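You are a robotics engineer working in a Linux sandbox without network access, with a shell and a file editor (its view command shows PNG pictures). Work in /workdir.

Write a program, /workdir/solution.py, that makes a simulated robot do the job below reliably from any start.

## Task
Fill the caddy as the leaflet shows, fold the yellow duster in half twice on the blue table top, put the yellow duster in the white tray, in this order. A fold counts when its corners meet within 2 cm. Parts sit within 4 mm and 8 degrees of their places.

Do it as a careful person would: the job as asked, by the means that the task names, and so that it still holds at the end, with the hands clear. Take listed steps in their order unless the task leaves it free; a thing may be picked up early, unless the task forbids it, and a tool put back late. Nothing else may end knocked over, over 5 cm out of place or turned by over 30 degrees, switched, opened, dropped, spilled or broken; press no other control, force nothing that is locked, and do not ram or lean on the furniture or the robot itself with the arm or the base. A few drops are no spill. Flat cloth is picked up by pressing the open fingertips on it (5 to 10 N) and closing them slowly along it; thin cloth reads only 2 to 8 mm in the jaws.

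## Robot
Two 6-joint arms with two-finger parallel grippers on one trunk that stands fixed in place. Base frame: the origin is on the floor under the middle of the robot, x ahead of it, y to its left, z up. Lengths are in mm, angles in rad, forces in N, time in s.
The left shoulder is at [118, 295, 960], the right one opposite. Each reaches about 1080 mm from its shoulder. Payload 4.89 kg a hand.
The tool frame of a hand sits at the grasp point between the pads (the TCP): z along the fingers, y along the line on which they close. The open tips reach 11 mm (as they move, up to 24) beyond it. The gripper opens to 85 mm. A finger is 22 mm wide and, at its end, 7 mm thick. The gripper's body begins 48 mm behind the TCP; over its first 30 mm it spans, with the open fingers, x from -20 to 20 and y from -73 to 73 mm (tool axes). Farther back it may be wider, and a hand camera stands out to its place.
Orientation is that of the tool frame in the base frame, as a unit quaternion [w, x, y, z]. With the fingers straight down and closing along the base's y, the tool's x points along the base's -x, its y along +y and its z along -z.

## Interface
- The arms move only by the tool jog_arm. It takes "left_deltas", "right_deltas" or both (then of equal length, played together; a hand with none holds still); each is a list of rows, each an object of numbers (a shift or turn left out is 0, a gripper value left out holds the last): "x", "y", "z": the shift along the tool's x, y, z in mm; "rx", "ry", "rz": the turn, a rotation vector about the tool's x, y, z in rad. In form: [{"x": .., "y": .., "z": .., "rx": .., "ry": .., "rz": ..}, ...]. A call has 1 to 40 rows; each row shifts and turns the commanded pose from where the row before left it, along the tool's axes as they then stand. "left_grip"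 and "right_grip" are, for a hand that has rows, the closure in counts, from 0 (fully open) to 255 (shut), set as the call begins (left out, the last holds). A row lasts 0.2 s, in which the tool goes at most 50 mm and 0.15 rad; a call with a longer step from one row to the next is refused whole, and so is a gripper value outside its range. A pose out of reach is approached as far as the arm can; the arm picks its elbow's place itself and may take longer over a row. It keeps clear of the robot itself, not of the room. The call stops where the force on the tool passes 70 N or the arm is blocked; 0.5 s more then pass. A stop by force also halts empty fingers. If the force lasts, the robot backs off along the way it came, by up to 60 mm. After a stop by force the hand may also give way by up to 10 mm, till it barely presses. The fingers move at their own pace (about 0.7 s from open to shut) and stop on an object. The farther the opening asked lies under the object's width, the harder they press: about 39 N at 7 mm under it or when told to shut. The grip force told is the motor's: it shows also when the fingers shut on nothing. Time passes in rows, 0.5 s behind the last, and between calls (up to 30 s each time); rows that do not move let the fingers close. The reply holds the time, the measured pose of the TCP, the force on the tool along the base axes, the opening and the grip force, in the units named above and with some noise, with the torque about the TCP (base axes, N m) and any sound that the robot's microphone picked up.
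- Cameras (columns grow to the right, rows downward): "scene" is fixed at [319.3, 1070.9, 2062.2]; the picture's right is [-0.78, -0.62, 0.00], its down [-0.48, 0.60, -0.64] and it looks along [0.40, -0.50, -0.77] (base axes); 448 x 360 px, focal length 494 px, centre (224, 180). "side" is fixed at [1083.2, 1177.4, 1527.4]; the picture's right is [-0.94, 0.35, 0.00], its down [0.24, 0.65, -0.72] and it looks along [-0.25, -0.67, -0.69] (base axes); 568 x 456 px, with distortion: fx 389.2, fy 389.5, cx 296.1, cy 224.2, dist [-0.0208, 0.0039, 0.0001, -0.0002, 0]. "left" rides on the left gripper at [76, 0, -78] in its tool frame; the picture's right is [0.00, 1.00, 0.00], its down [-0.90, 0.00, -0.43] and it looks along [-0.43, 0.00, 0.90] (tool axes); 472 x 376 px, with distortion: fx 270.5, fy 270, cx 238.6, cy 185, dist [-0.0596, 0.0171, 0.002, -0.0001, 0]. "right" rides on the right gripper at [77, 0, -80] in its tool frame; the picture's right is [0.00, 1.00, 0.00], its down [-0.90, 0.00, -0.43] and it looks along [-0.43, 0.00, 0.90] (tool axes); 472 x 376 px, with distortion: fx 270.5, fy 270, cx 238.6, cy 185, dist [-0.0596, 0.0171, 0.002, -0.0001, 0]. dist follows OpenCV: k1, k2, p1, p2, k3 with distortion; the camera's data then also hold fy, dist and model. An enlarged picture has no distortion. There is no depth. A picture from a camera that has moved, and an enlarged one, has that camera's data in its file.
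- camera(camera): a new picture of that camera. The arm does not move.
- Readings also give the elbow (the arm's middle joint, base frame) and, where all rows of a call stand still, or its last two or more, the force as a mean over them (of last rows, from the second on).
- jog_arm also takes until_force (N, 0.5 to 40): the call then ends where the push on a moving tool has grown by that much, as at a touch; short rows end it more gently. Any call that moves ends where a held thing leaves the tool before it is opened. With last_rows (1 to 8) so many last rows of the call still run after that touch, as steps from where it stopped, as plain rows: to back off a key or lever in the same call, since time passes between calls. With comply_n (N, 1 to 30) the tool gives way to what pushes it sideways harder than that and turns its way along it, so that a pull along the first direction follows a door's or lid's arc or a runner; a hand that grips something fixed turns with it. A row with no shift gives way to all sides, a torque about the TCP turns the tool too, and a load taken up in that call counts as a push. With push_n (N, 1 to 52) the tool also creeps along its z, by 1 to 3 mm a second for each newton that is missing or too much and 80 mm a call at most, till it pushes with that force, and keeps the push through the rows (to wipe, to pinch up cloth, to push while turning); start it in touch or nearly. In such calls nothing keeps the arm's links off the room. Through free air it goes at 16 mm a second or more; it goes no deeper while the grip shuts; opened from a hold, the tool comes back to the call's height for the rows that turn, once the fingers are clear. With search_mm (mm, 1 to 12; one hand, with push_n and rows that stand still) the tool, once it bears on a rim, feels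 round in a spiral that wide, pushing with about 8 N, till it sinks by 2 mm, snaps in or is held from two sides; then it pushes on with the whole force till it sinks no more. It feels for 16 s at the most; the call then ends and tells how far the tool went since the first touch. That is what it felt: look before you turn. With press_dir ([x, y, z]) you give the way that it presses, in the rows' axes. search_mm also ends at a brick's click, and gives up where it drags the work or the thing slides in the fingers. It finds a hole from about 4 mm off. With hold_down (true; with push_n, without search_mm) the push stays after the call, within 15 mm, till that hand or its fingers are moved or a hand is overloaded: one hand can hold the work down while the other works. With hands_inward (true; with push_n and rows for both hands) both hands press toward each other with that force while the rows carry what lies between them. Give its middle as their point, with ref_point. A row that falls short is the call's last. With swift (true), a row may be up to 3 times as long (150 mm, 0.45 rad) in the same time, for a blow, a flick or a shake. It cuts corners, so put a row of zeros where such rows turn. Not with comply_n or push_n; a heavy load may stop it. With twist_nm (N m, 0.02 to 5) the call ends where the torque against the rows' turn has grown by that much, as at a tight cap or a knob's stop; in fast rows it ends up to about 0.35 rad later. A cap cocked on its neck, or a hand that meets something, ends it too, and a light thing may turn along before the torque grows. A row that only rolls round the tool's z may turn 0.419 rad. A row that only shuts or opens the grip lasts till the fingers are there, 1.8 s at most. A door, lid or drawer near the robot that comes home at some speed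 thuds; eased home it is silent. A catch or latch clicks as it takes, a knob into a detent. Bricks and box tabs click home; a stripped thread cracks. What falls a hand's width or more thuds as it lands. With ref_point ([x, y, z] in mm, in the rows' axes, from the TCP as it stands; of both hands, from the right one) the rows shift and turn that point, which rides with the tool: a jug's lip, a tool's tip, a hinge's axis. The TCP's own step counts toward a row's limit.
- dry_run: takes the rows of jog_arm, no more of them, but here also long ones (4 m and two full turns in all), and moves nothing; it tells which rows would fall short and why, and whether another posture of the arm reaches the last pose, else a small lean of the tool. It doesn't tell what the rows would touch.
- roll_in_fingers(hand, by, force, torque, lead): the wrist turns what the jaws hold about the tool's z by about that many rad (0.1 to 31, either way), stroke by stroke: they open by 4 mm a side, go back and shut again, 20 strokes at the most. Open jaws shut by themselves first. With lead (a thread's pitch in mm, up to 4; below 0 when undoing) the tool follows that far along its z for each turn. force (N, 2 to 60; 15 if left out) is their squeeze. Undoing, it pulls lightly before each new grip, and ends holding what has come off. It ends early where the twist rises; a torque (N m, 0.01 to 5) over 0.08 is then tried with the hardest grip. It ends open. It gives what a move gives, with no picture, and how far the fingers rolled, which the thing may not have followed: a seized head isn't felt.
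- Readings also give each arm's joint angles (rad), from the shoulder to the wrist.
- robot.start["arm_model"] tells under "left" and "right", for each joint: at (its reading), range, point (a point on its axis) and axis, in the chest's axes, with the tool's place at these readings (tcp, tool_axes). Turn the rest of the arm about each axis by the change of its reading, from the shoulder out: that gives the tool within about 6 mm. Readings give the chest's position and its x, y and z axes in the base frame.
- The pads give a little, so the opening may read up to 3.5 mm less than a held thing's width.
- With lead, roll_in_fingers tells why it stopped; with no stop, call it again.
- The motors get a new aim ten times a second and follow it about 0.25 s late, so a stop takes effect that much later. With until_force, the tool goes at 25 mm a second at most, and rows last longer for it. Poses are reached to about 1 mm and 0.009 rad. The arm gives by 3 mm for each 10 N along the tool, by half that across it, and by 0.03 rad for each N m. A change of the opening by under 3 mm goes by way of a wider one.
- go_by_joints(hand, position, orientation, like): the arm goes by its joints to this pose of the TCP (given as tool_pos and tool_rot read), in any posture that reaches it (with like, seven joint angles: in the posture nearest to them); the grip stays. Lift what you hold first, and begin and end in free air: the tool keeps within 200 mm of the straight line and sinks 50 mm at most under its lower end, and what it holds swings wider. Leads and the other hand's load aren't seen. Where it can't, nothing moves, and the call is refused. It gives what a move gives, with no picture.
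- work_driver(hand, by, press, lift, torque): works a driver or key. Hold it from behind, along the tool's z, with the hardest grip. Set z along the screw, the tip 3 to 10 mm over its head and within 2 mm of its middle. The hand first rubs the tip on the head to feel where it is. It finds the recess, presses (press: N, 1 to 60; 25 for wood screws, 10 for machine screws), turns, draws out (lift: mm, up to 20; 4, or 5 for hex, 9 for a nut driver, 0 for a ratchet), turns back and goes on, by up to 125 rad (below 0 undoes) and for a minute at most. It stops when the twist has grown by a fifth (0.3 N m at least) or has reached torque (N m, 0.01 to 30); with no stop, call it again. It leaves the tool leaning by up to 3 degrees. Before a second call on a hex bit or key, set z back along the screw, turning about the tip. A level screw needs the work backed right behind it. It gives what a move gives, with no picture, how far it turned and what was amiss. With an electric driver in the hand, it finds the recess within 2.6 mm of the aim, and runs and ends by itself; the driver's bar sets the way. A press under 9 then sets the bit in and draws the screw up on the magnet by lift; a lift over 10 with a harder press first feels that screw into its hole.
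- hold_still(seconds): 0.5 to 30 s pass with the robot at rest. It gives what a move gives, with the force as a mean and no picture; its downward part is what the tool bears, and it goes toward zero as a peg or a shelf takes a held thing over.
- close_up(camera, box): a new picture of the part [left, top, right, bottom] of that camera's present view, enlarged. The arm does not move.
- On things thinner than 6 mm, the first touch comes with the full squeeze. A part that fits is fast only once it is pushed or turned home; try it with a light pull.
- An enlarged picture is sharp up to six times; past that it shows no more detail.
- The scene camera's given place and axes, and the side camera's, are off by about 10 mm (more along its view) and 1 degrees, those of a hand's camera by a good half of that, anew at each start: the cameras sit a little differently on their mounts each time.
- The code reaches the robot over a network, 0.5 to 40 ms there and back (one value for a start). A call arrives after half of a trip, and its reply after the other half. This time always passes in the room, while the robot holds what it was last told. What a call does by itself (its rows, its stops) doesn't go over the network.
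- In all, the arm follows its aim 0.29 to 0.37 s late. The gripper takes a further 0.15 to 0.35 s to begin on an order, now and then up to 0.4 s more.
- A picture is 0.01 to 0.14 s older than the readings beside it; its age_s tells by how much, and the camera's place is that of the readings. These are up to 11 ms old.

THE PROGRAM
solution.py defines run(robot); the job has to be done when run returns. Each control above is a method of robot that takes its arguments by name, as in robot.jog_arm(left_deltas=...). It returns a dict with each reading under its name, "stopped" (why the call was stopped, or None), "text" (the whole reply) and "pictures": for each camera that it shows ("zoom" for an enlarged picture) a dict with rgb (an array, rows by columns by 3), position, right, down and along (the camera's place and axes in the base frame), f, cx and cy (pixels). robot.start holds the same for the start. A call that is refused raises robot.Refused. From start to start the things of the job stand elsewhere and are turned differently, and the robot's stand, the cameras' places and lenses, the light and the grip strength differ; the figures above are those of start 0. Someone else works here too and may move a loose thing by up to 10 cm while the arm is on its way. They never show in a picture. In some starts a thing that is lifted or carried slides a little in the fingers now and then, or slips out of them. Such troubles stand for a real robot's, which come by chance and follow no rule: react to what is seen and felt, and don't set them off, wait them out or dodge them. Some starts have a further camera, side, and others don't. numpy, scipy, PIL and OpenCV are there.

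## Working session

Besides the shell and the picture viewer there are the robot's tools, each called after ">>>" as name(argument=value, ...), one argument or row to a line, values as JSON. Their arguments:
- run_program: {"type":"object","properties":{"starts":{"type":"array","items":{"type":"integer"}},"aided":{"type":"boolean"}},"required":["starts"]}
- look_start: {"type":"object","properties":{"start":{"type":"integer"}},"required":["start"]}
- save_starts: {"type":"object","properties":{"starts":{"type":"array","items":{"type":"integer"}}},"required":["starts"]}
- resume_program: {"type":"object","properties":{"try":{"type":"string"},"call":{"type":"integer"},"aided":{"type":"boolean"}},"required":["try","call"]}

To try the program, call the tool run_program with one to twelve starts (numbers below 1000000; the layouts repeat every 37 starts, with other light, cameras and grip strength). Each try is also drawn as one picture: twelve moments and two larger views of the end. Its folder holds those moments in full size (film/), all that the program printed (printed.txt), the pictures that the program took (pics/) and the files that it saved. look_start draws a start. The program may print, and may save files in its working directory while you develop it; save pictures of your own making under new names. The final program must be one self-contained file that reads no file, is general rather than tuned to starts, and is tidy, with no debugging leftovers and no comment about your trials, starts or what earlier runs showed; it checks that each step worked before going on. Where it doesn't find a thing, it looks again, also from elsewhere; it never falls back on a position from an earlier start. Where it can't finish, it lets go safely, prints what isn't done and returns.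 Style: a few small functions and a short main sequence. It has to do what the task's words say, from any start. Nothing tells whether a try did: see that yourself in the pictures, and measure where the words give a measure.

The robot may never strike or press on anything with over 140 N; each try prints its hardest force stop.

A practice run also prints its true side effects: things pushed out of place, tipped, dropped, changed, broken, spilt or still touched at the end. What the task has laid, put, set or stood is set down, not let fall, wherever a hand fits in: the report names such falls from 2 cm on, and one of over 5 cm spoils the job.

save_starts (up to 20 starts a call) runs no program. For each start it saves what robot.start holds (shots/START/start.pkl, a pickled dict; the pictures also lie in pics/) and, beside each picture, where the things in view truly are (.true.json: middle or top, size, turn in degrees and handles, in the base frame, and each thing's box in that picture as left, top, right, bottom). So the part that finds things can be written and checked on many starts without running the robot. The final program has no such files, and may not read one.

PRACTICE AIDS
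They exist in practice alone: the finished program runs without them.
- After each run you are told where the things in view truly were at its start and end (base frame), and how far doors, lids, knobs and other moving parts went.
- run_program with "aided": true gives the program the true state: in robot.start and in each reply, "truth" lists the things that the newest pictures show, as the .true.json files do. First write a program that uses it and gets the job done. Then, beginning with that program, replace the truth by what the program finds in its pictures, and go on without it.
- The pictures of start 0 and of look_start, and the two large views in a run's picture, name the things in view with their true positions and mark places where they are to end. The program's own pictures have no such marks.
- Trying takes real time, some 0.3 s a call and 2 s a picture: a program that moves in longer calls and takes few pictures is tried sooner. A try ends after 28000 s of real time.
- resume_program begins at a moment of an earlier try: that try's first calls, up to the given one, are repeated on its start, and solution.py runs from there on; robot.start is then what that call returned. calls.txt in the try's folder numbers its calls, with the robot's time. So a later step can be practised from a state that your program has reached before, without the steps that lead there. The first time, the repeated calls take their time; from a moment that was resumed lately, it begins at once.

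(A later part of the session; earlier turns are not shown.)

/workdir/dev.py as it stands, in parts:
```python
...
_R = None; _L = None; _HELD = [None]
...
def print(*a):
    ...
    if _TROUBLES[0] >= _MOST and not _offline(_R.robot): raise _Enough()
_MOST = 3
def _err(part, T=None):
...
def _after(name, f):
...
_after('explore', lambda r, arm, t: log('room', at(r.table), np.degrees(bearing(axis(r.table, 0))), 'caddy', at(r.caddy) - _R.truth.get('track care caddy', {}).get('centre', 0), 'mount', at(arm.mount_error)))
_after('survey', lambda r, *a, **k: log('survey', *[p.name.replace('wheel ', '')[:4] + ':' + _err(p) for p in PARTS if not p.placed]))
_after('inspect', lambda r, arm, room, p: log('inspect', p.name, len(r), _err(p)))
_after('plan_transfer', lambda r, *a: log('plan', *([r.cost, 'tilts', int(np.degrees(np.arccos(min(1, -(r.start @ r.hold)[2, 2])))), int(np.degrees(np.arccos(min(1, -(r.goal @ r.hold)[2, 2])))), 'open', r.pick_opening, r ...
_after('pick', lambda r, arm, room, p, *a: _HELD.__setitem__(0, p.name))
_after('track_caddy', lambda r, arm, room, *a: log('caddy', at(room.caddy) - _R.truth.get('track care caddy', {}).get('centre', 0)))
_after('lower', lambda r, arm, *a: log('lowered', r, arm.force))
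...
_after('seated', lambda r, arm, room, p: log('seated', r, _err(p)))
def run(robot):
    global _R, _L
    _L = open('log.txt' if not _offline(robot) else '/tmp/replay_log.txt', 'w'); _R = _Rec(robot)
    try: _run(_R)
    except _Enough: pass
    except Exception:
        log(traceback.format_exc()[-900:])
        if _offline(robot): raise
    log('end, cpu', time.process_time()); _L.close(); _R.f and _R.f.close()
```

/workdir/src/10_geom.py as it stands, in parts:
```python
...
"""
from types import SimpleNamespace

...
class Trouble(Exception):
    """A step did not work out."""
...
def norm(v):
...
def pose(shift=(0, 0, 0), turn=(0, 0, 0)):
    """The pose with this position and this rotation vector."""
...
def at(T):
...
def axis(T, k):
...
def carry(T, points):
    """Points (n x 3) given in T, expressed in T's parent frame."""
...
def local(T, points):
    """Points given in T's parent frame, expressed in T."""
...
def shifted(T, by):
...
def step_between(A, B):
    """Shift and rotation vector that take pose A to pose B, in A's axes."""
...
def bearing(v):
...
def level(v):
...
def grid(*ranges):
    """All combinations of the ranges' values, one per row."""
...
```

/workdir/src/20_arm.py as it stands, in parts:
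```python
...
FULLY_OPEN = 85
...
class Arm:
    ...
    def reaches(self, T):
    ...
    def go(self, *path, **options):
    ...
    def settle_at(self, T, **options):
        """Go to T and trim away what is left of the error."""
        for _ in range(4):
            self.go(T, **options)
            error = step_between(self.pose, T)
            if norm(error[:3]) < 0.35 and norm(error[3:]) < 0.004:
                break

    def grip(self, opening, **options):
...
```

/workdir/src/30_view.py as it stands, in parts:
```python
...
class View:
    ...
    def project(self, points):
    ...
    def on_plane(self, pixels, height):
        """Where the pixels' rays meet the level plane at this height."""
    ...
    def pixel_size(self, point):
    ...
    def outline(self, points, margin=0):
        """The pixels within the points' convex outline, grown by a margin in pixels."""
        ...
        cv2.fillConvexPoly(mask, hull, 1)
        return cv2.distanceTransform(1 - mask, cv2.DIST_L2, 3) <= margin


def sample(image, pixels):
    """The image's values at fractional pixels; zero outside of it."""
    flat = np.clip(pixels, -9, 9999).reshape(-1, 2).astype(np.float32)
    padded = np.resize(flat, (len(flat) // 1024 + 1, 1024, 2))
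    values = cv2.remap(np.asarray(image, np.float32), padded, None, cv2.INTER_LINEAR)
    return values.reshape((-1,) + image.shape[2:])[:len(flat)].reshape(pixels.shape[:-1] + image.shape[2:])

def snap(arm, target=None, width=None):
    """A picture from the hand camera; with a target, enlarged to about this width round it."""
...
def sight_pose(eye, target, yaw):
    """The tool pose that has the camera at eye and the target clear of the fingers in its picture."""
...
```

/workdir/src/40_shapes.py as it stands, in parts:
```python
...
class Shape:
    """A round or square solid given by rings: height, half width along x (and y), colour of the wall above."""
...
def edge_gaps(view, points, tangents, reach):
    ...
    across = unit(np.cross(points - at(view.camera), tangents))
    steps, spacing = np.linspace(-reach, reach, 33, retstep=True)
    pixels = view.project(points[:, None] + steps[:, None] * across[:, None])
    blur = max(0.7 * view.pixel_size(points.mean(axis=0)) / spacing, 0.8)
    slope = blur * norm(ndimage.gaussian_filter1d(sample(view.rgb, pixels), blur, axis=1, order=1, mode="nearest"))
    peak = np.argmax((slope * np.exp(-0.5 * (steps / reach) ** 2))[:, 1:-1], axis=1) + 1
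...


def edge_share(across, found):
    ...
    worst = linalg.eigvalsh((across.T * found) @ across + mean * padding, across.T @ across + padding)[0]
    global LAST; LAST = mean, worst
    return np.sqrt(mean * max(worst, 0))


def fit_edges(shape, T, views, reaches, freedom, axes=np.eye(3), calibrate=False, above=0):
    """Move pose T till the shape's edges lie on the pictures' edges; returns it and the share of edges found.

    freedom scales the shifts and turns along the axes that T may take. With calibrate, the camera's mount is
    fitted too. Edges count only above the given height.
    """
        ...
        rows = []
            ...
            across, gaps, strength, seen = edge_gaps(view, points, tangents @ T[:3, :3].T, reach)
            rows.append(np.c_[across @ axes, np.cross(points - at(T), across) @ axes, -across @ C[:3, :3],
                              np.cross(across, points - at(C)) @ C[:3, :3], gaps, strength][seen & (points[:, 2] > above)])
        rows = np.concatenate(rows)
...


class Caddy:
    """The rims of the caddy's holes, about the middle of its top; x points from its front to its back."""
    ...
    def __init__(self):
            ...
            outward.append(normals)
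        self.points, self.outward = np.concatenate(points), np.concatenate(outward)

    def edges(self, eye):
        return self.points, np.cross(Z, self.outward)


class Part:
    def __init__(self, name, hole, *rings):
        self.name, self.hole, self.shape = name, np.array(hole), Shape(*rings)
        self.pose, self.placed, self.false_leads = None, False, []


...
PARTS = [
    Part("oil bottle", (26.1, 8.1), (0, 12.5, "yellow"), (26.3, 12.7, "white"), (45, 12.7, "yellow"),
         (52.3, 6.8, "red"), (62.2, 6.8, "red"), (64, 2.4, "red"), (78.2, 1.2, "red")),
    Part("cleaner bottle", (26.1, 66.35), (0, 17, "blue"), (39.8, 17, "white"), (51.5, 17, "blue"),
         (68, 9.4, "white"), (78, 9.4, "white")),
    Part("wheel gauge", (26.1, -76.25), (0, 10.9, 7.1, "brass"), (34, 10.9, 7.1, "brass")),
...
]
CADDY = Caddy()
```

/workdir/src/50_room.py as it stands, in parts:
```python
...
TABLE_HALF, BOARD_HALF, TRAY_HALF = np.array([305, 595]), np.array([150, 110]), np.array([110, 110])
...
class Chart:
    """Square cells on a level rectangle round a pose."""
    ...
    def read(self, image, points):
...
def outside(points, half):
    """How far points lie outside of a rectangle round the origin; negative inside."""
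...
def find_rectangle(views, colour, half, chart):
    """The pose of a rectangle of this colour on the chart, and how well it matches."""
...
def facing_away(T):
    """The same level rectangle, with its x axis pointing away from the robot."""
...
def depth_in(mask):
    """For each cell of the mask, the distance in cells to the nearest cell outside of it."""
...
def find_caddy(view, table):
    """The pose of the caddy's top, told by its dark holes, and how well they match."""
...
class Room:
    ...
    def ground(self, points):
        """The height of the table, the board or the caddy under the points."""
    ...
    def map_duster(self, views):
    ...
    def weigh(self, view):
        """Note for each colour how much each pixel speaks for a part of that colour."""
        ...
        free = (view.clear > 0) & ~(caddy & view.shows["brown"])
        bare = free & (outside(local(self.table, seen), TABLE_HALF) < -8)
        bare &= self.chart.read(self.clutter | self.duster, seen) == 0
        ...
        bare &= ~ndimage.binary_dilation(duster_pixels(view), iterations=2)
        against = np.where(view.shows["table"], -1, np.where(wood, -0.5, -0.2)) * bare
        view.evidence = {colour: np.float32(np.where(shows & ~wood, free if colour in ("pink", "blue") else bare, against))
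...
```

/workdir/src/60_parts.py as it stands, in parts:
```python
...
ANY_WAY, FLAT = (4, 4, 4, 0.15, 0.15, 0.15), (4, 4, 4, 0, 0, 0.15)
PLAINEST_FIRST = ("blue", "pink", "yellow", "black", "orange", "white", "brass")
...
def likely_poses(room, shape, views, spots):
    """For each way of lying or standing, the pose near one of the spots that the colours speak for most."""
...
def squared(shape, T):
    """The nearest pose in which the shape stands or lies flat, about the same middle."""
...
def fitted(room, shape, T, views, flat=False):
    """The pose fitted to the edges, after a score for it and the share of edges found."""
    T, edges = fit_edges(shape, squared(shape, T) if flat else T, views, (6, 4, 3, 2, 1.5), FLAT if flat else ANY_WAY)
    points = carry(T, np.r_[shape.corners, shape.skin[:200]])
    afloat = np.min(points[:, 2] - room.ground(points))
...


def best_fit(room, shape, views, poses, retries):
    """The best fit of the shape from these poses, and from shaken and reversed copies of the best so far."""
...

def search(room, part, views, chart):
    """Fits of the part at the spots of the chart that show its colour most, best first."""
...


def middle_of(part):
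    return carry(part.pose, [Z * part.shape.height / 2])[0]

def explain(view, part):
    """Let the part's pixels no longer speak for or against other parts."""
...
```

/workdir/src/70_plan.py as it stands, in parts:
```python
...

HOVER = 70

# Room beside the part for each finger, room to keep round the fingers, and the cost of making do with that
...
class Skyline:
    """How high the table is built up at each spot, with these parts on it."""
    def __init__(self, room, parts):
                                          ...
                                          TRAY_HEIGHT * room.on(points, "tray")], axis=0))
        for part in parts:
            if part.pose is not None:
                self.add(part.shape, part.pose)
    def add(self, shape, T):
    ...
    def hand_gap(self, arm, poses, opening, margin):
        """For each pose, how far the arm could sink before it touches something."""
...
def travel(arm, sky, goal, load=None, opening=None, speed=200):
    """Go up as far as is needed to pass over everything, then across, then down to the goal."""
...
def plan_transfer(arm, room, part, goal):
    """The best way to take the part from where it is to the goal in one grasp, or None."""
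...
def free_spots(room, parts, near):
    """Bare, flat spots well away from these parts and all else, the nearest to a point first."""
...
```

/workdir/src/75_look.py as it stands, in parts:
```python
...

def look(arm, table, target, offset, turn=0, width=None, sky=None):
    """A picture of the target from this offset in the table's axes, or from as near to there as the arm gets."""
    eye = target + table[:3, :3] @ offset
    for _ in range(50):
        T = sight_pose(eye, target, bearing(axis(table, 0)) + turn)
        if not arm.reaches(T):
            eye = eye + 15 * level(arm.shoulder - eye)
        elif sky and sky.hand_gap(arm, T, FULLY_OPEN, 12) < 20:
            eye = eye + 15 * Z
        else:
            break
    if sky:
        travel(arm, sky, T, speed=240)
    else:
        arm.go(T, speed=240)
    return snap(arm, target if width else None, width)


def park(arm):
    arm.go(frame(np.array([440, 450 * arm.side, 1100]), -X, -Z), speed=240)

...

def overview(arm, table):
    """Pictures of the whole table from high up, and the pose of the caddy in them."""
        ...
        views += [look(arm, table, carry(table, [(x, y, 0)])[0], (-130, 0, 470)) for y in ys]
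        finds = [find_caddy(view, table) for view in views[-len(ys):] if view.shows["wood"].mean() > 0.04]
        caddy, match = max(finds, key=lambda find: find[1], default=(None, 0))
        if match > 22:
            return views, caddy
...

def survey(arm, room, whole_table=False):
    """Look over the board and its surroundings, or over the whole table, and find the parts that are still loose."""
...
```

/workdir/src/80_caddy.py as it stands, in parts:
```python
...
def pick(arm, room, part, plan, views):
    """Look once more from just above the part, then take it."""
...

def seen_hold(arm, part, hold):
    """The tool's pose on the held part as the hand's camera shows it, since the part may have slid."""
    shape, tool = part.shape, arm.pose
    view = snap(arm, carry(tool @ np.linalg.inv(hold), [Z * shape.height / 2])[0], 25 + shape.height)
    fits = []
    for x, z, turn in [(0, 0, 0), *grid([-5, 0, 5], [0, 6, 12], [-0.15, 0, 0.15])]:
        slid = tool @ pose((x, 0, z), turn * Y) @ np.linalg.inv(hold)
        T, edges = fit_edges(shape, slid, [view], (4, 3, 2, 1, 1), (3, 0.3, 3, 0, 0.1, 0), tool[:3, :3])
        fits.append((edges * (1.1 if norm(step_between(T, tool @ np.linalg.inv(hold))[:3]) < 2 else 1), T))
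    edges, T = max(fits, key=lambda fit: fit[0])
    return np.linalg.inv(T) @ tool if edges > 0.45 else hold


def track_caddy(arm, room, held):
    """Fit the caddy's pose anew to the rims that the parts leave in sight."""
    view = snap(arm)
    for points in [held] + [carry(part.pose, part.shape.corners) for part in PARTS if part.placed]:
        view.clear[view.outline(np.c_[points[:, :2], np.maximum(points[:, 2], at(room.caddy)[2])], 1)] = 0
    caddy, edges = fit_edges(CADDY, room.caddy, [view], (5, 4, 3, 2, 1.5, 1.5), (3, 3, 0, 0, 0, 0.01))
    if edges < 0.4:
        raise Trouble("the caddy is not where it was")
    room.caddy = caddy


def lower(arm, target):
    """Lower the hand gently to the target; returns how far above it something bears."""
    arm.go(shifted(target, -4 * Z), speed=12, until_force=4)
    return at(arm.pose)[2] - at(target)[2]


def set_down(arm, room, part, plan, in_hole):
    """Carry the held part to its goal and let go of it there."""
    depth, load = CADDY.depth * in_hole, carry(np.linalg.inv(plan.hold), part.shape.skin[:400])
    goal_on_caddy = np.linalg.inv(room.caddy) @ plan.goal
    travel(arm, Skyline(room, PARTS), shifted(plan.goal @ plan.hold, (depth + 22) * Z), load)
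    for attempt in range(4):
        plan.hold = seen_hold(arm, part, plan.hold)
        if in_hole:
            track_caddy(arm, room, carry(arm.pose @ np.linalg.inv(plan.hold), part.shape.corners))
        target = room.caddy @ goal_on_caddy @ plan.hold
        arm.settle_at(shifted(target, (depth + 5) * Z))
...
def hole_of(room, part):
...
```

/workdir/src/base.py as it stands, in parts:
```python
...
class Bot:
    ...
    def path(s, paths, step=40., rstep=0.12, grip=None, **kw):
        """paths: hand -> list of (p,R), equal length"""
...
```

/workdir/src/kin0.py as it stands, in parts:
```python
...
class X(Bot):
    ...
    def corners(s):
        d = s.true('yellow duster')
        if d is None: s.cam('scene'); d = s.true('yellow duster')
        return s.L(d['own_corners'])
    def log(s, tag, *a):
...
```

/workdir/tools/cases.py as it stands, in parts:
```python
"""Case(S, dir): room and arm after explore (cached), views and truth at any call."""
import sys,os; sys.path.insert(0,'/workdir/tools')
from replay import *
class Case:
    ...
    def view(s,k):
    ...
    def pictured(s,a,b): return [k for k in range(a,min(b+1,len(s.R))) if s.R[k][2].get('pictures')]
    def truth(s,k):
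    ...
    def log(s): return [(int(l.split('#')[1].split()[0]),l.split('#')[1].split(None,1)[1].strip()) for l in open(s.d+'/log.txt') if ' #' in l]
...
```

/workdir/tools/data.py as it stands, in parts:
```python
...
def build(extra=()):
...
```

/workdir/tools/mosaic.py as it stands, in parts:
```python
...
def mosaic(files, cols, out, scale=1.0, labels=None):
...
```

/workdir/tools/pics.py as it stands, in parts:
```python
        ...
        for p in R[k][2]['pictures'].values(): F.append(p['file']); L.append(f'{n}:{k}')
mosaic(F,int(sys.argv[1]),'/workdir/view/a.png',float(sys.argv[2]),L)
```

```bash
cd /workdir && python3 - <<'E'
def sub(f,a,b,n=1):
    s=open(f).read(); assert a in s,(f,a); open(f,'w').write(s.replace(a,b) if n==0 else s.replace(a,b,n))
def between(f,a,b,new):
    s=open(f).read(); i=s.index(a); j=s.index(b,i) if b else len(s); open(f,'w').write(s[:i]+new+s[j:])
open('tools/ed.py','w').write('''def sub(f,a,b,n=1):
    f='/workdir/'+f; s=open(f).read(); assert a in s,(f,a); open(f,'w').write(s.replace(a,b) if n==0 else s.replace(a,b,n))
def between(f,a,b,new):
    f='/workdir/'+f; s=open(f).read(); i=s.index(a); j=s.index(b,i+1) if b else len(s); open(f,'w').write(s[:i]+new+s[j:])
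''')
f='src/20_arm.py'
sub(f,'''        for _ in range(4):
            self.go(T, **options)
            error = step_between(self.pose, T)
            if norm(error[:3]) < 0.35 and norm(error[3:]) < 0.004:''','''        for _ in range(3):
            self.go(T, **options)
            error = step_between(self.pose, T)
            if norm(error[:3]) < 0.6 and norm(error[3:]) < 0.007:''')
f='src/40_shapes.py'
sub(f,"    global LAST; LAST = mean, worst\n","")
sub(f,"calibrate=False, above=0):","calibrate=False, ground=None):")
sub(f,"fitted too. Edges count only above the given height.","fitted too. Edges under the ground, a function of points, do not count.")
sub(f,'''            rows.append(np.c_[''','''            if ground:
                seen &= points[:, 2] > ground(points) - 2
            rows.append(np.c_[''')
sub(f,"[seen & (points[:, 2] > above)])","[seen])")
sub(f,"self.pose, self.placed, self.false_leads = None, False, []","self.pose, self.placed, self.leads = None, False, []")
sub(f,'''        self.points, self.outward = np.concatenate(points), np.concatenate(outward)

    def edges(self, eye):
        return self.points, np.cross(Z, self.outward)
''','''        self.points, self.outward = np.concatenate(points), np.concatenate(outward)
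        self.top = Shape((0, *self.half, "brown"), (0.01, *self.half, "brown"))

    def edges(self, eye):
        return self.points, np.cross(Z, self.outward)
''')
f='src/50_room.py'
sub(f,"(outside(local(self.table, seen), TABLE_HALF) < -8)","(outside(local(self.table, seen), TABLE_HALF) < -10)")
sub(f,'''        against = np.where(''','''        bare &= np.abs(outside(local(self.board, seen), BOARD_HALF + 4)) > 6 * view.shows["black"] - 1
        against = np.where(''')
f='src/60_parts.py'
sub(f,'''    T, edges = fit_edges(shape, squared(shape, T) if flat else T, views, (6, 4, 3, 2, 1.5), FLAT if flat else ANY_WAY)
''','''    T, freedom = (squared(shape, T), FLAT) if flat else (T, ANY_WAY)
    T, edges = fit_edges(shape, T, views, (6, 4, 3, 2, 1.5), freedom, ground=room.ground)
''')
between(f,'def search','def middle_of','''def search(room, part, views):
    """Fits of the part at the spots that show its colour most, best first."""
    chart, fits = Chart(room.table, TABLE_HALF + 15, 3), []
    chart.points[..., 2] = room.ground(chart.points) + 14
    share, seen = chart.share(views, lambda view: view.evidence[part.shape.colours[0]])
    share = ndimage.gaussian_filter(np.maximum(share, 0) * np.minimum(seen, 2), 5 / chart.cell)
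    share[room.chart.read(depth_in(~room.clutter), chart.points) < 3] = 0
    while len(fits) < 5 and share.max() > 0.12 and all(fit[0] < 0.5 for fit in fits):
        peak = chart.points[np.unravel_index(share.argmax(), share.shape)]
        distance = norm(chart.points - peak)
        seeing = [view for view in views if sample(view.clear, view.project(peak[None]))[0] > 0] or views
        poses = likely_poses(room, part.shape, seeing, chart.points[distance < 10 + part.shape.height / 3])
        fits.append(best_fit(room, part.shape, seeing, poses, 2))
        share[distance < 35] = 0
    return sorted(fits, key=lambda fit: -fit[0])


''')
f='src/70_plan.py'
sub(f,'''        for part in parts:
            if part.pose is not None:''','''        self.heights[self.chart.own[..., 0] > TABLE_HALF[0]] = WALL_HEIGHT
        for part in parts:
            if part.pose is not None:''')
sub(f,"HOVER = 70\n","HOVER, WALL_HEIGHT = 70, 2000\n")
E
cat > /tmp/surv.py <<'E'
import sys; sys.path.insert(0,'/workdir/tools')
from cases import *
import time
S=build(); use(S,globals()); np.set_printoptions(precision=0,suppress=True,linewidth=150)
for n in sys.argv[1:]:
  C=Case(S,int(n)); room=C.room; placed=set()
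  for k,l in C.log():
    if l.startswith('inspect'): cur=[p for p in PARTS if p.name in l][0]
    if l.startswith('seated True'): placed.add(cur.name)
    if not l.startswith('survey') or (k>300 and placed): continue
    views=[C.view(j) for j in C.pictured(0,k)[-7:]]; t0=time.time(); tr=C.truth(k)
    room.map_duster(views)
    for v in views: room.weigh(v)
    out=[]
    for p in sorted(PARTS,key=lambda p:(p.name not in placed,PLAINEST_FIRST.index(p.shape.colours[0]))):
        if p.name in placed: p.pose=hole_of(room,p)
        else:
            fits=search(room,p,views); p.pose=fits[0][2] if fits else None
            out.append(p.name.replace('wheel ','')[:4]+':'+','.join('%.2f%s'%(sc,'' if norm(carry(T,[Z*p.shape.height/2])[0]-tr[p.name]['centre'])<6 else 'x') for sc,e,T in fits[:3]))
        if p.pose is not None:
            for v in views: explain(v,p)
    print(n,k,*out,'%.0fs'%(time.time()-t0),flush=True)
E
(python3 /tmp/surv.py 71 75 77 78 > /tmp/h0.txt 2>&1 &  python3 /tmp/surv.py 79 80 81 83 > /tmp/h1.txt 2>&1; wait); cat /tmp/h0.txt /tmp/h1.txt | cut -c1-220
```

```text
71 52 clea:0.20 abra:0.30,0.30 oil :0.21,0.04x,0.00x grap:0.14,0.05x,0.04x brus:0.30,0.28 grea:0.23,0.05x,0.04x gaug:0.31,0.10x,0.08x 16s
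71 209 abra:0.30,0.30 grap:0.17,0.16,0.06x brus:0.29,0.29,0.09x grea:0.23,0.07x,0.05x 10s
71 241 abra:0.33,0.27 grap:0.20,0.11x,0.07x brus:0.28,0.28,0.07x grea:0.26,0.08x,0.00x 9s
75 52 clea:0.18 abra:0.34,0.33 oil :0.29,0.04x,0.04x grap:0.19,0.07x,0.05x brus:0.29,0.23,0.05x grea:0.24,0.24,0.03x gaug:0.24,0.10x,0.06x 16s
75 152 clea:0.14,0.07x,0.07x abra:0.30,0.26 grap:0.16,0.07x,0.05x brus:0.30,0.25 grea:0.24,0.22,0.05x gaug:0.25,0.21,0.13x 14s
77 52 clea:0.19 abra:0.38,0.34,0.00x oil :0.32,0.30,0.00x grap:0.14,0.07x,0.05x brus:0.24,0.22 grea:0.22,0.06x,0.04x gaug:0.28,0.09x,0.09x 17s
78 52 clea:0.18,0.18 abra:0.31,0.29 oil :0.18,0.00x grap:0.13,0.09x,0.09x brus:0.27,0.25 grea:0.32,0.29,0.00x gaug:0.18,0.15x,0.01x 17s
78 145 abra:0.33,0.29 grap:0.13,0.08x,0.08x brus:0.25,0.25 grea:0.26,0.05x,0.00x gaug:0.20,0.16x,0.09x 13s
78 263 abra:0.38,0.34 brus:0.26,0.25 grea:0.27,0.09x,0.06x 4s
79 52 clea:0.17,0.17 abra:0.37,0.37 oil :0.21,0.03x,0.00x grap:0.12,0.11x,0.07x brus:0.25,0.23 grea:0.21,0.07x,0.04x gaug:0.35,0.10x,0.00x 17s
79 95 clea:0.20,0.20 abra:0.36,0.36 oil :0.20,0.05x,0.05x grap:0.12,0.11x,0.05x brus:0.28x,0.27,0.24 grea:0.27,0.12x,0.11x gaug:0.33,0.06x,0.03x 14s
80 52 clea:0.19,0.16 abra:0.43,0.43 oil :0.22,0.06x,0.00x grap:0.13,0.07x,0.05x brus:0.21,0.16 grea:0.29,0.04x,0.03x gaug:0.16,0.07x,0.06x 16s
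80 167 abra:0.38,0.36 grap:0.14,0.07x,0.04x brus:0.15,0.14,0.05x grea:0.25,0.13x,0.08x gaug:0.32,0.11x,0.09x 13s
81 52 clea:0.22 abra:0.36,0.35 oil :0.24,0.08x,0.04x grap:0.16,0.04x,0.04x brus:0.18,0.17 grea:0.30,0.04x,0.02x gaug:0.21,0.08x,0.08x 16s
81 128 clea:0.22,0.21 abra:0.37,0.36 grap:0.18,0.04x,0.03x brus:0.25,0.24 grea:0.24,0.07x,0.07x gaug:0.18,0.09x,0.05x 14s
83 52 clea:0.21,0.21 abra:0.35,0.33,0.00x oil :0.21,0.19,0.04x grap:0.18,0.05x,0.05x brus:0.23,0.20,0.07x grea:0.29,0.04x,0.03x gaug:0.33,0.08x,0.06x 20s
```

```bash
cd /workdir && python3 - <<'E'
import sys; sys.path.insert(0,'tools')
from ed import *
f='src/40_shapes.py'
sub(f,'''    steps, spacing = np.linspace(-reach, reach, 33, retstep=True)
    pixels = view.project(points[:, None] + steps[:, None] * across[:, None])
    blur = max(0.7 * view.pixel_size(points.mean(axis=0)) / spacing, 0.8)
''','''    pixel = view.pixel_size(points.mean(axis=0))
    reach = max(reach, 2.7 * pixel)
    steps, spacing = np.linspace(-reach, reach, 33, retstep=True)
    pixels = view.project(points[:, None] + steps[:, None] * across[:, None])
    blur = max(0.7 * pixel / spacing, 0.8)
''')
f='src/60_parts.py'
sub(f,"        share[distance < 35] = 0\n","        share[np.minimum(distance, norm(chart.points - middle_of(part, fits[-1][2])) - 5) < 30] = 0\n")
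sub(f,"all(fit[0] < 0.5 for fit in fits)","all(fit[0] < 0.4 for fit in fits)")
sub(f,'''def middle_of(part):
    return carry(part.pose, [Z * part.shape.height / 2])[0]''','''def middle_of(part, T=None):
    return carry(part.pose if T is None else T, [Z * part.shape.height / 2])[0]''')
E
(python3 /tmp/surv.py 71 75 77 78 > /tmp/h0.txt 2>&1 &  python3 /tmp/surv.py 79 80 81 83 > /tmp/h1.txt 2>&1; wait); cat /tmp/h0.txt /tmp/h1.txt | cut -c1-220
```

```text
71 52 clea:0.44 abra:0.65 oil :0.46,0.00x grap:0.38,0.12x,0.06x brus:0.55 grea:0.43 gaug:0.59 12s
71 209 abra:0.62 grap:0.48 brus:0.51 grea:0.44 4s
71 241 abra:0.63 grap:0.49 brus:0.52 grea:0.48 4s
75 52 clea:0.49 abra:0.67 oil :0.50,0.08x grap:0.46 brus:0.53 grea:0.56 gaug:0.52 7s
75 152 clea:0.25x,0.15x abra:0.65 grap:0.43 brus:0.49 grea:0.54 gaug:0.47 7s
77 52 clea:0.41 abra:0.57 oil :0.60 grap:0.35,0.10x,0.06x brus:0.44 grea:0.43 gaug:0.49 10s
78 52 clea:0.38,0.37 abra:0.63 oil :0.40 grap:0.32,0.17x,0.14x brus:0.36 grea:0.53 gaug:0.45 10s
78 145 abra:0.61 grap:0.33,0.15x,0.14x brus:0.39 grea:0.50 gaug:0.46 7s
78 263 abra:0.66 brus:0.39 grea:0.53 3s
79 52 clea:0.40,0.40 abra:0.59 oil :0.42,0.00x grap:0.29,0.14x,0.08x brus:0.42 grea:0.59 gaug:0.54 12s
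79 95 clea:0.40 abra:0.58 oil :0.39,0.07x,0.04x grap:0.28,0.17x,0.14x brus:0.42 grea:0.54 gaug:0.52 11s
80 52 clea:0.41 abra:0.65 oil :0.41,0.08x grap:0.34,0.08x,0.07x brus:0.37 grea:0.53 gaug:0.51 11s
80 167 abra:0.66 grap:0.33,0.12x,0.08x brus:0.34,0.07x grea:0.51 gaug:0.53 9s
81 52 clea:0.45 abra:0.68 oil :0.49,0.11x grap:0.41 brus:0.46 grea:0.59 gaug:0.45 6s
81 128 clea:0.48 abra:0.68 grap:0.40 brus:0.44 grea:0.60 gaug:0.50 5s
83 52 clea:0.44 abra:0.62 oil :0.39,0.07x,0.04x grap:0.39,0.07x,0.07x brus:0.43 grea:0.63 gaug:0.58 9s
```

```bash
cd /workdir && python3 - <<'E'
import sys; sys.path.insert(0,'tools')
from ed import *
sub('src/60_parts.py',"all(fit[0] < 0.4 for fit in fits)","all(fit[0] < 0.33 for fit in fits)")
f='src/75_look.py'
between(f,'def look(','def park(','''def look(arm, table, target, offset, turn=0, width=None, sky=None):
    """A picture of the target from this offset in the table's axes, or from as near to there as the arm gets."""
    eye = target + table[:3, :3] @ offset
    for _ in range(40):
        T = sight_pose(eye, target, bearing(axis(table, 0)) + turn)
        if not arm.reaches(T):
            eye = eye + 15 * level(arm.shoulder - eye)
        elif sky and sky.hand_gap(arm, T, FULLY_OPEN, 12) < 20:
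            eye = eye + 12 * Z - 6 * axis(table, 0)
        else:
            break
    opening = None if arm.holds else FULLY_OPEN
    if sky:
        travel(arm, sky, T, opening=opening, speed=240)
    else:
        arm.go(T, opening=opening, speed=240)
    return snap(arm, target if width else None, width)


''')
between(f,'def survey(',None,'''def track_caddy(room, views, search_for_it=False):
    """Fit the caddy anew to the rims that the parts leave in sight; they move along with it."""
    placed, start = [part for part in PARTS if part.placed], room.caddy
    if search_for_it:
        start, _ = find_rectangle(views, "brown", CADDY.half, Chart(room.caddy, (220, 260), 4))
        start = fit_edges(CADDY.top, facing_away(start), views, (12, 8, 5), (9, 9, 0, 0, 0, 0.05))[0]
    views = [view.without([carry(hole_of(start, part), part.shape.corners.clip([-99, -99, CADDY.depth], None))
                           for part in placed]) for view in views]
    caddy, edges = fit_edges(CADDY, start, views, (6, 4, 3, 2, 1.5, 1.5), (3, 3, 0, 0, 0, 0.01))
    if edges > 0.45 and norm(carry(caddy, CADDY.points) - carry(room.caddy, CADDY.points)).max() > 1.5:
        room.caddy = caddy
        for part in placed:
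            part.pose = hole_of(caddy, part)
    return edges > 0.45


def survey(arm, room, whole_table=False):
    """Look over the board and its surroundings, or over the whole table, and find the parts that are still loose."""
    middle = 0 if whole_table else local(room.table, at(room.board))[1] - 40
    front = [(-200, y, -110) for y in np.arange(-450, 451, 180) if whole_table or abs(y) < 300]
    back = [(-100 + 60 * whole_table, y, -10) for y in np.arange(420, -421, -210) if whole_table or abs(y) < 300]
    sky = Skyline(room, PARTS)
    views = [look(arm, room.table, carry(room.table, [(x, middle + y, 0)])[0], (lean, 0, 320), sky=sky)
             for x, y, lean in front + back]
    if not track_caddy(room, views):
        track_caddy(room, views, search_for_it=True)
    room.map_duster(views)
    for view in views:
        room.weigh(view)
    for part in sorted(PARTS, key=lambda part: (not part.placed, PLAINEST_FIRST.index(part.shape.colours[0]))):
        if not part.placed:
            fits = search(room, part, views)
            part.leads = [T for score, _, T in fits[:3] if score > 0.14]
            part.pose = part.leads[0] if part.leads else None
        for view in views if part.pose is not None else ():
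            explain(view, part)


def close_look(arm, room, part, offset):
    """An enlarged picture of the part, without the parts that stand in front of it."""
    middle = middle_of(part)
    view = look(arm, room.table, middle, offset, width=55 + 0.7 * part.shape.height, sky=Skyline(room, PARTS))
    nearer = lambda other: norm((middle_of(other) - at(view.camera))[:2]) < norm((middle - at(view.camera))[:2])
    view = view.without([carry(other.pose, other.shape.corners) for other in PARTS if other.placed and nearer(other)])
    room.weigh(view)
    return view


def inspect(arm, room, part):
    """Follow the part's leads till enlarged pictures show it, and fit its pose to them; returns the pictures."""
    for part.pose in part.leads:
        views = []
        for offset in ((-90, 70, 220), (10, -70, 230), (-100, -50, 210)):
            views.append(close_look(arm, room, part, offset))
            if len(views) > 1:
                spots = middle_of(part) + grid(range(-15, 16, 3), range(-15, 16, 3), [0])
                poses = [part.pose, *likely_poses(room, part.shape, views, spots)]
                _, edges, T = best_fit(room, part.shape, views, poses, 12)
                if edges > 0.5:
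                    part.pose, part.leads = T, [T]
                    return views
    part.pose, part.leads = None, []
    raise Trouble(f"the {part.name} was not found")
''')
f='src/30_view.py'
sub(f,'''        return cv2.distanceTransform(1 - mask, cv2.DIST_L2, 3) <= margin
''','''        return cv2.distanceTransform(1 - mask, cv2.DIST_L2, 3) <= margin

    def without(self, solids):
        """The same picture, with the outlines of these solids left out."""
        view = copy.copy(self)
        for corners in solids:
            view.clear = view.clear * ~self.outline(corners, 1)
        return view
''')
sub('src/10_geom.py',"from types import","import copy\nfrom types import")
f='src/40_shapes.py'
sub(f,"CADDY = Caddy()\n",'''CADDY = Caddy()


def hole_of(caddy, part):
    """The part's pose when it sits in its hole."""
    return caddy @ pose(np.r_[part.hole, -CADDY.depth])
''')
f='src/80_caddy.py'
between(f,'def seen_hold',None,'''def seen_hold(arm, part, hold):
    """The tool's pose on the held part: as it was, unless the hand's camera clearly shows that the part has slid."""
    tool, pads = arm.pose, pose(10 * Z)
    held = tool @ np.linalg.inv(hold)
    view = snap(arm, middle_of(part, held), 25 + part.shape.height)
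    fits = []
    for drop, turn in grid([0, 4, 8, 12], [0, -0.12, 0.12]):
        slid = shifted(tool, -drop * Z) @ pads @ pose(turn=turn * Y) @ np.linalg.inv(hold @ pads)
        T, edges = fit_edges(part.shape, slid, [view], (3, 2, 1.5, 1, 1), (3, 0.3, 3, 0, 0.1, 0), tool[:3, :3])
        step = step_between(held @ hold @ pads, T @ hold @ pads)
        slide = norm(step[:3]) + 40 * norm(step[3:])
        fits.append((edges - 0.015 * slide + 0.1 * (slide < 5), edges, slide, T))
    _, edges, slide, T = max(fits, key=lambda fit: fit[0])
    return np.linalg.inv(T) @ tool if edges > 0.4 and slide > 5 else hold


def lower(arm, target):
    """Lower the hand gently to the target and a little beyond, till something bears."""
    arm.go(shifted(target, -8 * Z), speed=12, until_force=4)


def release(arm, part, plan):
    arm.grip(plan.place_opening)
    part.pose, part.leads = plan.goal, [plan.goal]
    arm.go(shifted(arm.pose, HOVER * Z), speed=100)


def carry_to(arm, room, part, plan, height):
    """Bring the held part to this height above its goal."""
    load = carry(np.linalg.inv(plan.hold), part.shape.skin[:400])
    travel(arm, Skyline(room, PARTS), shifted(plan.goal @ plan.hold, height * Z), load)
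    plan.hold = seen_hold(arm, part, plan.hold)


def insert(arm, room, part, plan):
    """Put the held part in its hole, feeling for the hole where the part bears on its rim."""
    goal_on_caddy = np.linalg.inv(room.caddy) @ plan.goal
    for _ in range(3):
        carry_to(arm, room, part, plan, CADDY.depth + 22)
        track_caddy(room, [snap(arm).without([carry(arm.pose @ np.linalg.inv(plan.hold), part.shape.corners)])])
        plan.goal = room.caddy @ goal_on_caddy
        target = plan.goal @ plan.hold
        arm.settle_at(shifted(target, (CADDY.depth + 5) * Z))
        lower(arm, target)
        if 5 < at(arm.pose)[2] - at(target)[2] < CADDY.depth + 4:
            arm.grip(None, push_n=8, search_mm=3, press_dir=(-arm.pose[2, :3]).tolist())
        if at(arm.pose)[2] - at(target)[2] < 5:
            return release(arm, part, plan)
        arm.go(shifted(arm.pose, 20 * Z), speed=100)
    raise Trouble(f"the {part.name} does not go into its hole")


def in_its_hole(room, part):
    hole = hole_of(room.caddy, part)
    upright = abs(part.pose[2, 2]) > 0.99 and (part.pose[2, 2] > 0 or not part.shape.ends_differ)
    return upright and norm(middle_of(part) - middle_of(part, hole)) < 4


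def seen_seated(arm, room, part):
    """Whether the part is seen from two sides to sit in its hole."""
    views = [close_look(arm, room, part, (-100, side, 210)) for side in (-80, 80)]
    part.pose, edges = fit_edges(part.shape, part.pose, views, (5, 3, 2, 1.5), (2, 2, 1, 0.02, 0.02, 0.02), ground=room.ground)
    track_caddy(room, [view.without([carry(part.pose, part.shape.corners)]) for view in views])
    return edges > 0.5 and in_its_hole(room, part)


def put_aside(arm, room, part, views, away_from):
    """Stand the part on a free spot; false if there is no way to take it there."""
    spots = free_spots(room, [other for other in PARTS if other is not part], at(part.pose))
    spots = spots[norm(spots - away_from) > 110]
    plans = (plan_transfer(arm, room, part, pose(spot, turn * Z) @ shifted(room.caddy, -at(room.caddy)))
             for spot in spots[:40:13] for turn in ((0,) if part.shape.round else (0, np.pi / 2)))
    plan = next(filter(None, plans), None)
    if plan:
        pick(arm, room, part, plan, views)
        carry_to(arm, room, part, plan, 22)
        lower(arm, plan.goal @ plan.hold)
        release(arm, part, plan)
    return plan is not None


def make_room(arm, room, part):
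    """Move the loose part that stands nearest to this one out of the way; false if none is near or can be taken."""
    distance = lambda other: norm(middle_of(other) - middle_of(part))
    loose = [other for other in PARTS if other is not part and not other.placed and other.leads]
    return any(put_aside(arm, room, other, inspect(arm, room, other), middle_of(part))
               for other in sorted(loose, key=distance) if distance(other) < 90)


def advance(arm, room, part):
    """Put the part in its hole or, where that takes more than one grasp, get one step nearer to it."""
    views = inspect(arm, room, part)
    part.placed = in_its_hole(room, part)
    if part.placed:
        return
    plan = plan_transfer(arm, room, part, hole_of(room.caddy, part))
    if not plan or (plan.cost > 9 and part.pose[2, 2] < 0.7):
        if put_aside(arm, room, part, views, at(room.caddy)):
            return
    if plan:
        pick(arm, room, part, plan, views)
        insert(arm, room, part, plan)
        part.placed = seen_seated(arm, room, part)
    elif not make_room(arm, room, part):
        raise Trouble(f"the {part.name} cannot be got at")


def let_go(arm, room):
    """Put what the hand still holds on a free spot, and raise the hand."""
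    if arm.holds:
        arm.go(shifted(arm.pose, 30 * Z), speed=100)
        spot = free_spots(room, PARTS, at(arm.pose))[0]
        travel(arm, Skyline(room, PARTS), shifted(arm.pose, spot + 130 * Z - at(arm.pose)), grid([-30, 30], [-30, 30], [90]))
        arm.go(shifted(arm.pose, -130 * Z), speed=25, until_force=4)
    arm.grip(arm.opening + 10)
    arm.go(shifted(arm.pose, 60 * Z), speed=100)


def fill_caddy(arm, room):
    survey(arm, room)
    for part in PARTS:
        misses = 0
        for _ in range(8):
            try:
                advance(arm, room, part)
            except Trouble as trouble:
                print(trouble)
                misses += not part.leads
                let_go(arm, room)
                survey(arm, room, whole_table=misses % 2 == 0 and misses > 0)
            if part.placed:
                part.pose = hole_of(room.caddy, part)
                break
        else:
            print(f"the {part.name} is not in the caddy")
''')
s=open('dev.py').read()
i=s.index("_after('track_caddy'"); j=s.index("def run(robot)")
s=s[:i]+'''_c = [None]
def _tc(r, room, views, **k):
    if not r and len(views) > 2 or (_c[0] is not None and room.caddy is not _c[0]): log('caddy', r, len(views), at(room.caddy) - _R.truth.get('track care caddy', {}).get('centre', 0))
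    _c[0] = room.caddy
_after('track_caddy', _tc)
_after('lower', lambda r, arm, t: at(arm.pose)[2] - at(t)[2] > 3 and log('lowered', at(arm.pose)[2] - at(t)[2]))
_after('seen_hold', lambda r, arm, p, hold: (r is not hold or not _err(p, arm.pose @ np.linalg.inv(r)).startswith('ok')) and log('hold', step_between(r, hold) * [1, 1, 1, 57, 57, 57] if r is not hold else 'kept', 'true', _err(p, arm.pose @ np.linalg.inv(r))))
_after('seen_seated', lambda r, arm, room, p: log('seated', r, _err(p)))
_after('put_aside', lambda r, arm, room, p, *a: log('aside', p.name, r))
'''+s[j:]
s=s.replace("_MOST = 3","_MOST = 4")
s=s.replace("_after('plan_transfer', lambda r, *a: log(","_after('plan_transfer', lambda r, *a: (not r or r.cost > 4) and log(")
s=s.replace("p.name.replace('wheel ', '')[:4] + ':' + _err(p) for p in PARTS if not p.placed]","p.name.replace('wheel ', '')[:4] + ':' + _err(p) for p in PARTS if not p.placed and (p.pose is None or not _R.truth.get(p.name) or norm(middle_of(p) - _R.truth[p.name]['centre']) > 4)]")
open('dev.py','w').write(s)
E
./mk.sh src/[0-9]*.py dev.py
cat > /tmp/trk.py <<'E'
import sys; sys.path.insert(0,'/workdir/tools')
from cases import *
S=build(); use(S,globals()); np.set_printoptions(precision=1,suppress=True,linewidth=150)
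for n in (75,78,79,81):
  C=Case(S,int(n)); room=C.room; c0=room.caddy
  for p in PARTS: p.placed=False
  for k,l in C.log():
    if l.startswith('inspect'): cur=[p for p in PARTS if p.name in l][0]
    if l.startswith('seated True'): cur.placed=True
    if not l.startswith('survey'): continue
    views=[C.view(j) for j in C.pictured(0,k)[-7:]]; tr=C.truth(k)['track care caddy']['centre']
    room.caddy=c0; a=track_caddy(room,views); e1=at(room.caddy)-tr
    room.caddy=pose((50,-60,0))@c0@pose(turn=.2*Z); b=track_caddy(room,views); c=track_caddy(room,views,True)
    print(n,k,sum(p.placed for p in PARTS),a,e1,b,c,at(room.caddy)-tr)
E
python3 /tmp/trk.py
```

```text
75 52 0 True [-0.4 -0.8 11.4] False True [-0.5 -1.1 11.4]
75 152 1 True [-0.3 -0.6 11.4] False True [-0.3 -0.6 11.4]
78 52 0 True [-0.1  0.2 11.1] False False [ 49.9 -59.8  11.1]
78 145 2 True [-1.1  0.2 11.1] False False [ 48.9 -59.8  11.1]
78 263 4 True [-1.1  0.2 11.1] False True [-0.6 -0.9 11.1]
79 52 0 True [-0.5  0.3 10.3] False False [ 49.5 -59.7  10.3]
79 95 0 True [-0.5  0.3 10.3] False False [ 49.5 -59.7  10.3]
79 310 5 True [-0.5  0.3 10.3] False True [-0.9  0.2 10.3]
81 52 0 True [-1.1 -0.1 10.6] False False [ 48.9 -60.1  10.6]
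81 128 1 True [-1.1 -0.1 10.6] False False [ 48.9 -60.1  10.6]
81 362 6 True [-1.1 -0.1 10.6] False False [ 48.9 -60.1  10.6]
```

```bash
cd /workdir && python3 - <<'E'
import sys; sys.path.insert(0,'tools')
from ed import *
f='src/75_look.py'
between(f,'def track_caddy','    views = [view.without([carry(hole','''def track_caddy(room, views, start):
    """Fit the caddy anew, from this pose, to the rims that the parts leave in sight; they move along with it."""
    placed = [part for part in PARTS if part.placed]
''')
sub(f,'''    if not track_caddy(room, views):
        track_caddy(room, views, search_for_it=True)
''','''    if not track_caddy(room, views, room.caddy):
        track_caddy(room, views, best_caddy(views, room.table)[0])
''')
sub(f,'''        finds = [find_caddy(view, table) for view in views[-len(ys):] if view.shows["wood"].mean() > 0.04]
        caddy, match = max(finds, key=lambda find: find[1], default=(None, 0))
''','''        caddy, match = best_caddy(views[-len(ys):], table)
''')
sub(f,'def overview(','''def best_caddy(views, table):
    finds = [find_caddy(view, table) for view in views if view.shows["wood"].mean() > 0.04]
    return max(finds, key=lambda find: find[1], default=(table, 0))


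def overview(''')
sub('src/40_shapes.py','''        self.top = Shape((0, *self.half, "brown"), (0.01, *self.half, "brown"))\n''','')
f='src/80_caddy.py'
sub(f,'''        track_caddy(room, [snap(arm).without([carry(arm.pose @ np.linalg.inv(plan.hold), part.shape.corners)])])
''','''        held = carry(arm.pose @ np.linalg.inv(plan.hold), part.shape.corners)
        track_caddy(room, [snap(arm).without([held])], room.caddy)
''')
sub(f,"part.shape.corners)]) for view in views])","part.shape.corners)]) for view in views], room.caddy)")
sub('dev.py',"def _tc(r, room, views, **k):","def _tc(r, room, views, *a):")
E
./mk.sh src/[0-9]*.py dev.py
cat > /tmp/trk.py <<'E'
import sys; sys.path.insert(0,'/workdir/tools')
from cases import *
S=build(); use(S,globals()); np.set_printoptions(precision=1,suppress=True,linewidth=150)
for n in (78,81):
  C=Case(S,int(n)); room=C.room; c0=room.caddy
  for p in PARTS: p.placed=False
  for k,l in C.log():
    if l.startswith('inspect'): cur=[p for p in PARTS if p.name in l][0]
    if l.startswith('seated True'): cur.placed=True
    if not l.startswith('survey'): continue
    views=[C.view(j) for j in C.pictured(0,k)[-7:]]; tr=C.truth(k)['track care caddy']['centre']
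    room.caddy=pose((50,-60,0))@c0@pose(turn=.2*Z); c=track_caddy(room,views,best_caddy(views,room.table)[0])
    print(n,k,sum(p.placed for p in PARTS),c,at(room.caddy)-tr)
E
python3 /tmp/trk.py
```

```text
78 52 0 True [-0.3 -0.1 11.1]
78 145 2 True [-1.1 -0.8 11.1]
78 263 4 True [-0.6 -0.9 11.1]
81 52 0 True [-1.1 -0.4 10.6]
81 128 1 True [-1.  -0.4 10.6]
81 362 6 True [-0.8 -0.6 10.6]
```

```bash
cd /workdir && cat > /tmp/crn.py <<'E'
import sys; sys.path.insert(0,'/workdir/tools')
from cases import *
S=build(); use(S,globals()); ims=[]
for n in (71,75,77,78,79,80,81,83):
    C=Case(S,n); t=C.truth(52)['yellow duster']; oc=np.array(t['own_corners'],float)
    vs=[C.view(k) for k in C.pictured(0,52)[4:]]
    ch=Chart(pose(np.r_[t['centre'][:2],748])@shifted(C.room.table,-at(C.room.table)),(135,135),0.7)
    v=max(vs,key=lambda v:(sample(v.clear,v.project(ch.points[::20,::20])).mean()-0.0005*norm((at(v.camera)-at(ch.pose))[:2])))
    im=np.clip(sample(v.rgb,v.project(ch.points)),0,255).astype(np.uint8)[:,:,::-1].copy()
    for i,c in enumerate(oc):
        q=local(ch.pose,v.on_plane(v.project(c[None]),748))[0][:2]/ch.cell+ch.count
        cv2.circle(im,(int(q[1]),int(q[0])),4,(255,0,0),1); cv2.putText(im,'ABCD'[i]+'%d'%(c[2]-740),(int(q[1])+5,int(q[0])),0,.5,(0,0,255),2)
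    ims.append(im)
mosaic(ims,4,'/workdir/view/a.png',1.0)
E
python3 /tmp/crn.py; sed -n 1,99p src/kin0.py | cut -c1-170 | sed -n 48,99p
```

```text
    return b.path(out, step=49., rstep=.149, **kw)

LOG = open('log.txt', 'w')
class X(Bot):
    def __init__(s, robot):
        super().__init__(robot); s.t0 = time.time()
        s.T = {t['name']: t for t in s.last['truth']}
        t = s.T.get('blue table top') or (s.cam('scene') and s.true('blue table top')); s.a = np.radians(t['yaw'] + 90); s.R = rz(s.a); s.o = np.array(t['top'])
        s.yaw = {}
    def W(s, p): return s.o + s.R @ np.asarray(p, float)
    def L(s, p): return (np.asarray(p, float) - s.o) @ s.R
    def corners(s):
        d = s.true('yellow duster')
        if d is None: s.cam('scene'); d = s.true('yellow duster')
        return s.L(d['own_corners'])
    def log(s, tag, *a):
        d = s.true('yellow duster') or {}
        print(tag, 'n%d t%.0f r%.0f' % (s.n, s.last['time_s'], time.time() - s.t0), 'w %.1f %.1f' % (s.width('left'), s.width('right')),
              str(s.L(d['own_corners']).round().astype(int).tolist()).replace(' ', '') if d else '', d.get('lies_open'), *a, file=LOG, flush=True)
    def at(s, h): return s.L(s.pose(h)[0])
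    def mv(s, step=40., grip=None, **goals):
        g = {}
        for h, L in goals.items():
            g[h] = []
            for q in L:
                if len(q) > 3: s.yaw[h] = np.radians(q[3]) + s.a
                p = s.W(q[:3]); g[h].append((p, reach_pose(h, p, s.yaw.get(h, 0.))))
        return travel(s, g, step=step, grip=grip)
    def pick_yaw(s, h, p, yaw):
        c = [yaw, yaw + np.pi]
        return min(c, key=lambda y: abs(roll_of(h, p, down(y))))
    def pinch(s, h, g, yaw, gap=130, push=7, flip=True):
        p = s.W([g[0], g[1], 0]); yaw = yaw + s.a
        if flip: yaw = s.pick_yaw(h, p, yaw)
        s.yaw[h] = yaw
        R = reach_pose(h, p + [0, 0, 60], yaw, 'x'); tip = lambda z: p + [0, 0, z] - 23 * R[:, 2]
        q = s.pose(h)[0]
        travel(s, {h: [(tip(max(90, q[2] - 790)), reach_pose(h, tip(max(90, q[2] - 790)), yaw)), (tip(50), R)]}, grip=gap)
        s.go(h, tip(12), R)
        s.go(h, tip(-12), R, until_force=4, step=5)
        s.grip(h, 255, n=6, push_n=push)
    def shot(s, size=620, z=0): s.zoom_at('scene', s.W([-130, 0, z]), size)
    def clear_parts(s):
        h = 'left' if abs(s.a) < .1 else 'right'; k = 0
        for n in ['cleaner bottle', 'oil bottle', 'wheel gauge', 'grease pot', 'abrasive block', 'wheel brush']:
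            t = s.T.get(n)
            if t and s.L(t['centre'])[1] < 150:
                p = np.array(t['centre']); p[2] = max(t['foot_top_z'][1] - 15, 765)
                yaw = s.pick_yaw(h, p, np.radians(t['yaw'])); R = reach_pose(h, p + [0, 0, 60], yaw, 'x')
                travel(s, {h: [(p + [0, 0, 170], R), (p + [0, 0, 50], R)]}, grip=40); s.go(h, p, R); s.grip(h, 255)
                q = s.W([-260 + 0 * k, 425 + 55 * k, p[2] - 738]); k += 1
                travel(s, {h: [(p + [0, 0, 150], R), (q + [0, 0, 150], reach_pose(h, q + [0, 0, 150], yaw)), (q + [0, 0, 2], R)]}); s.grip(h, 40); s.go(h, q + [0, 0, 150]
```

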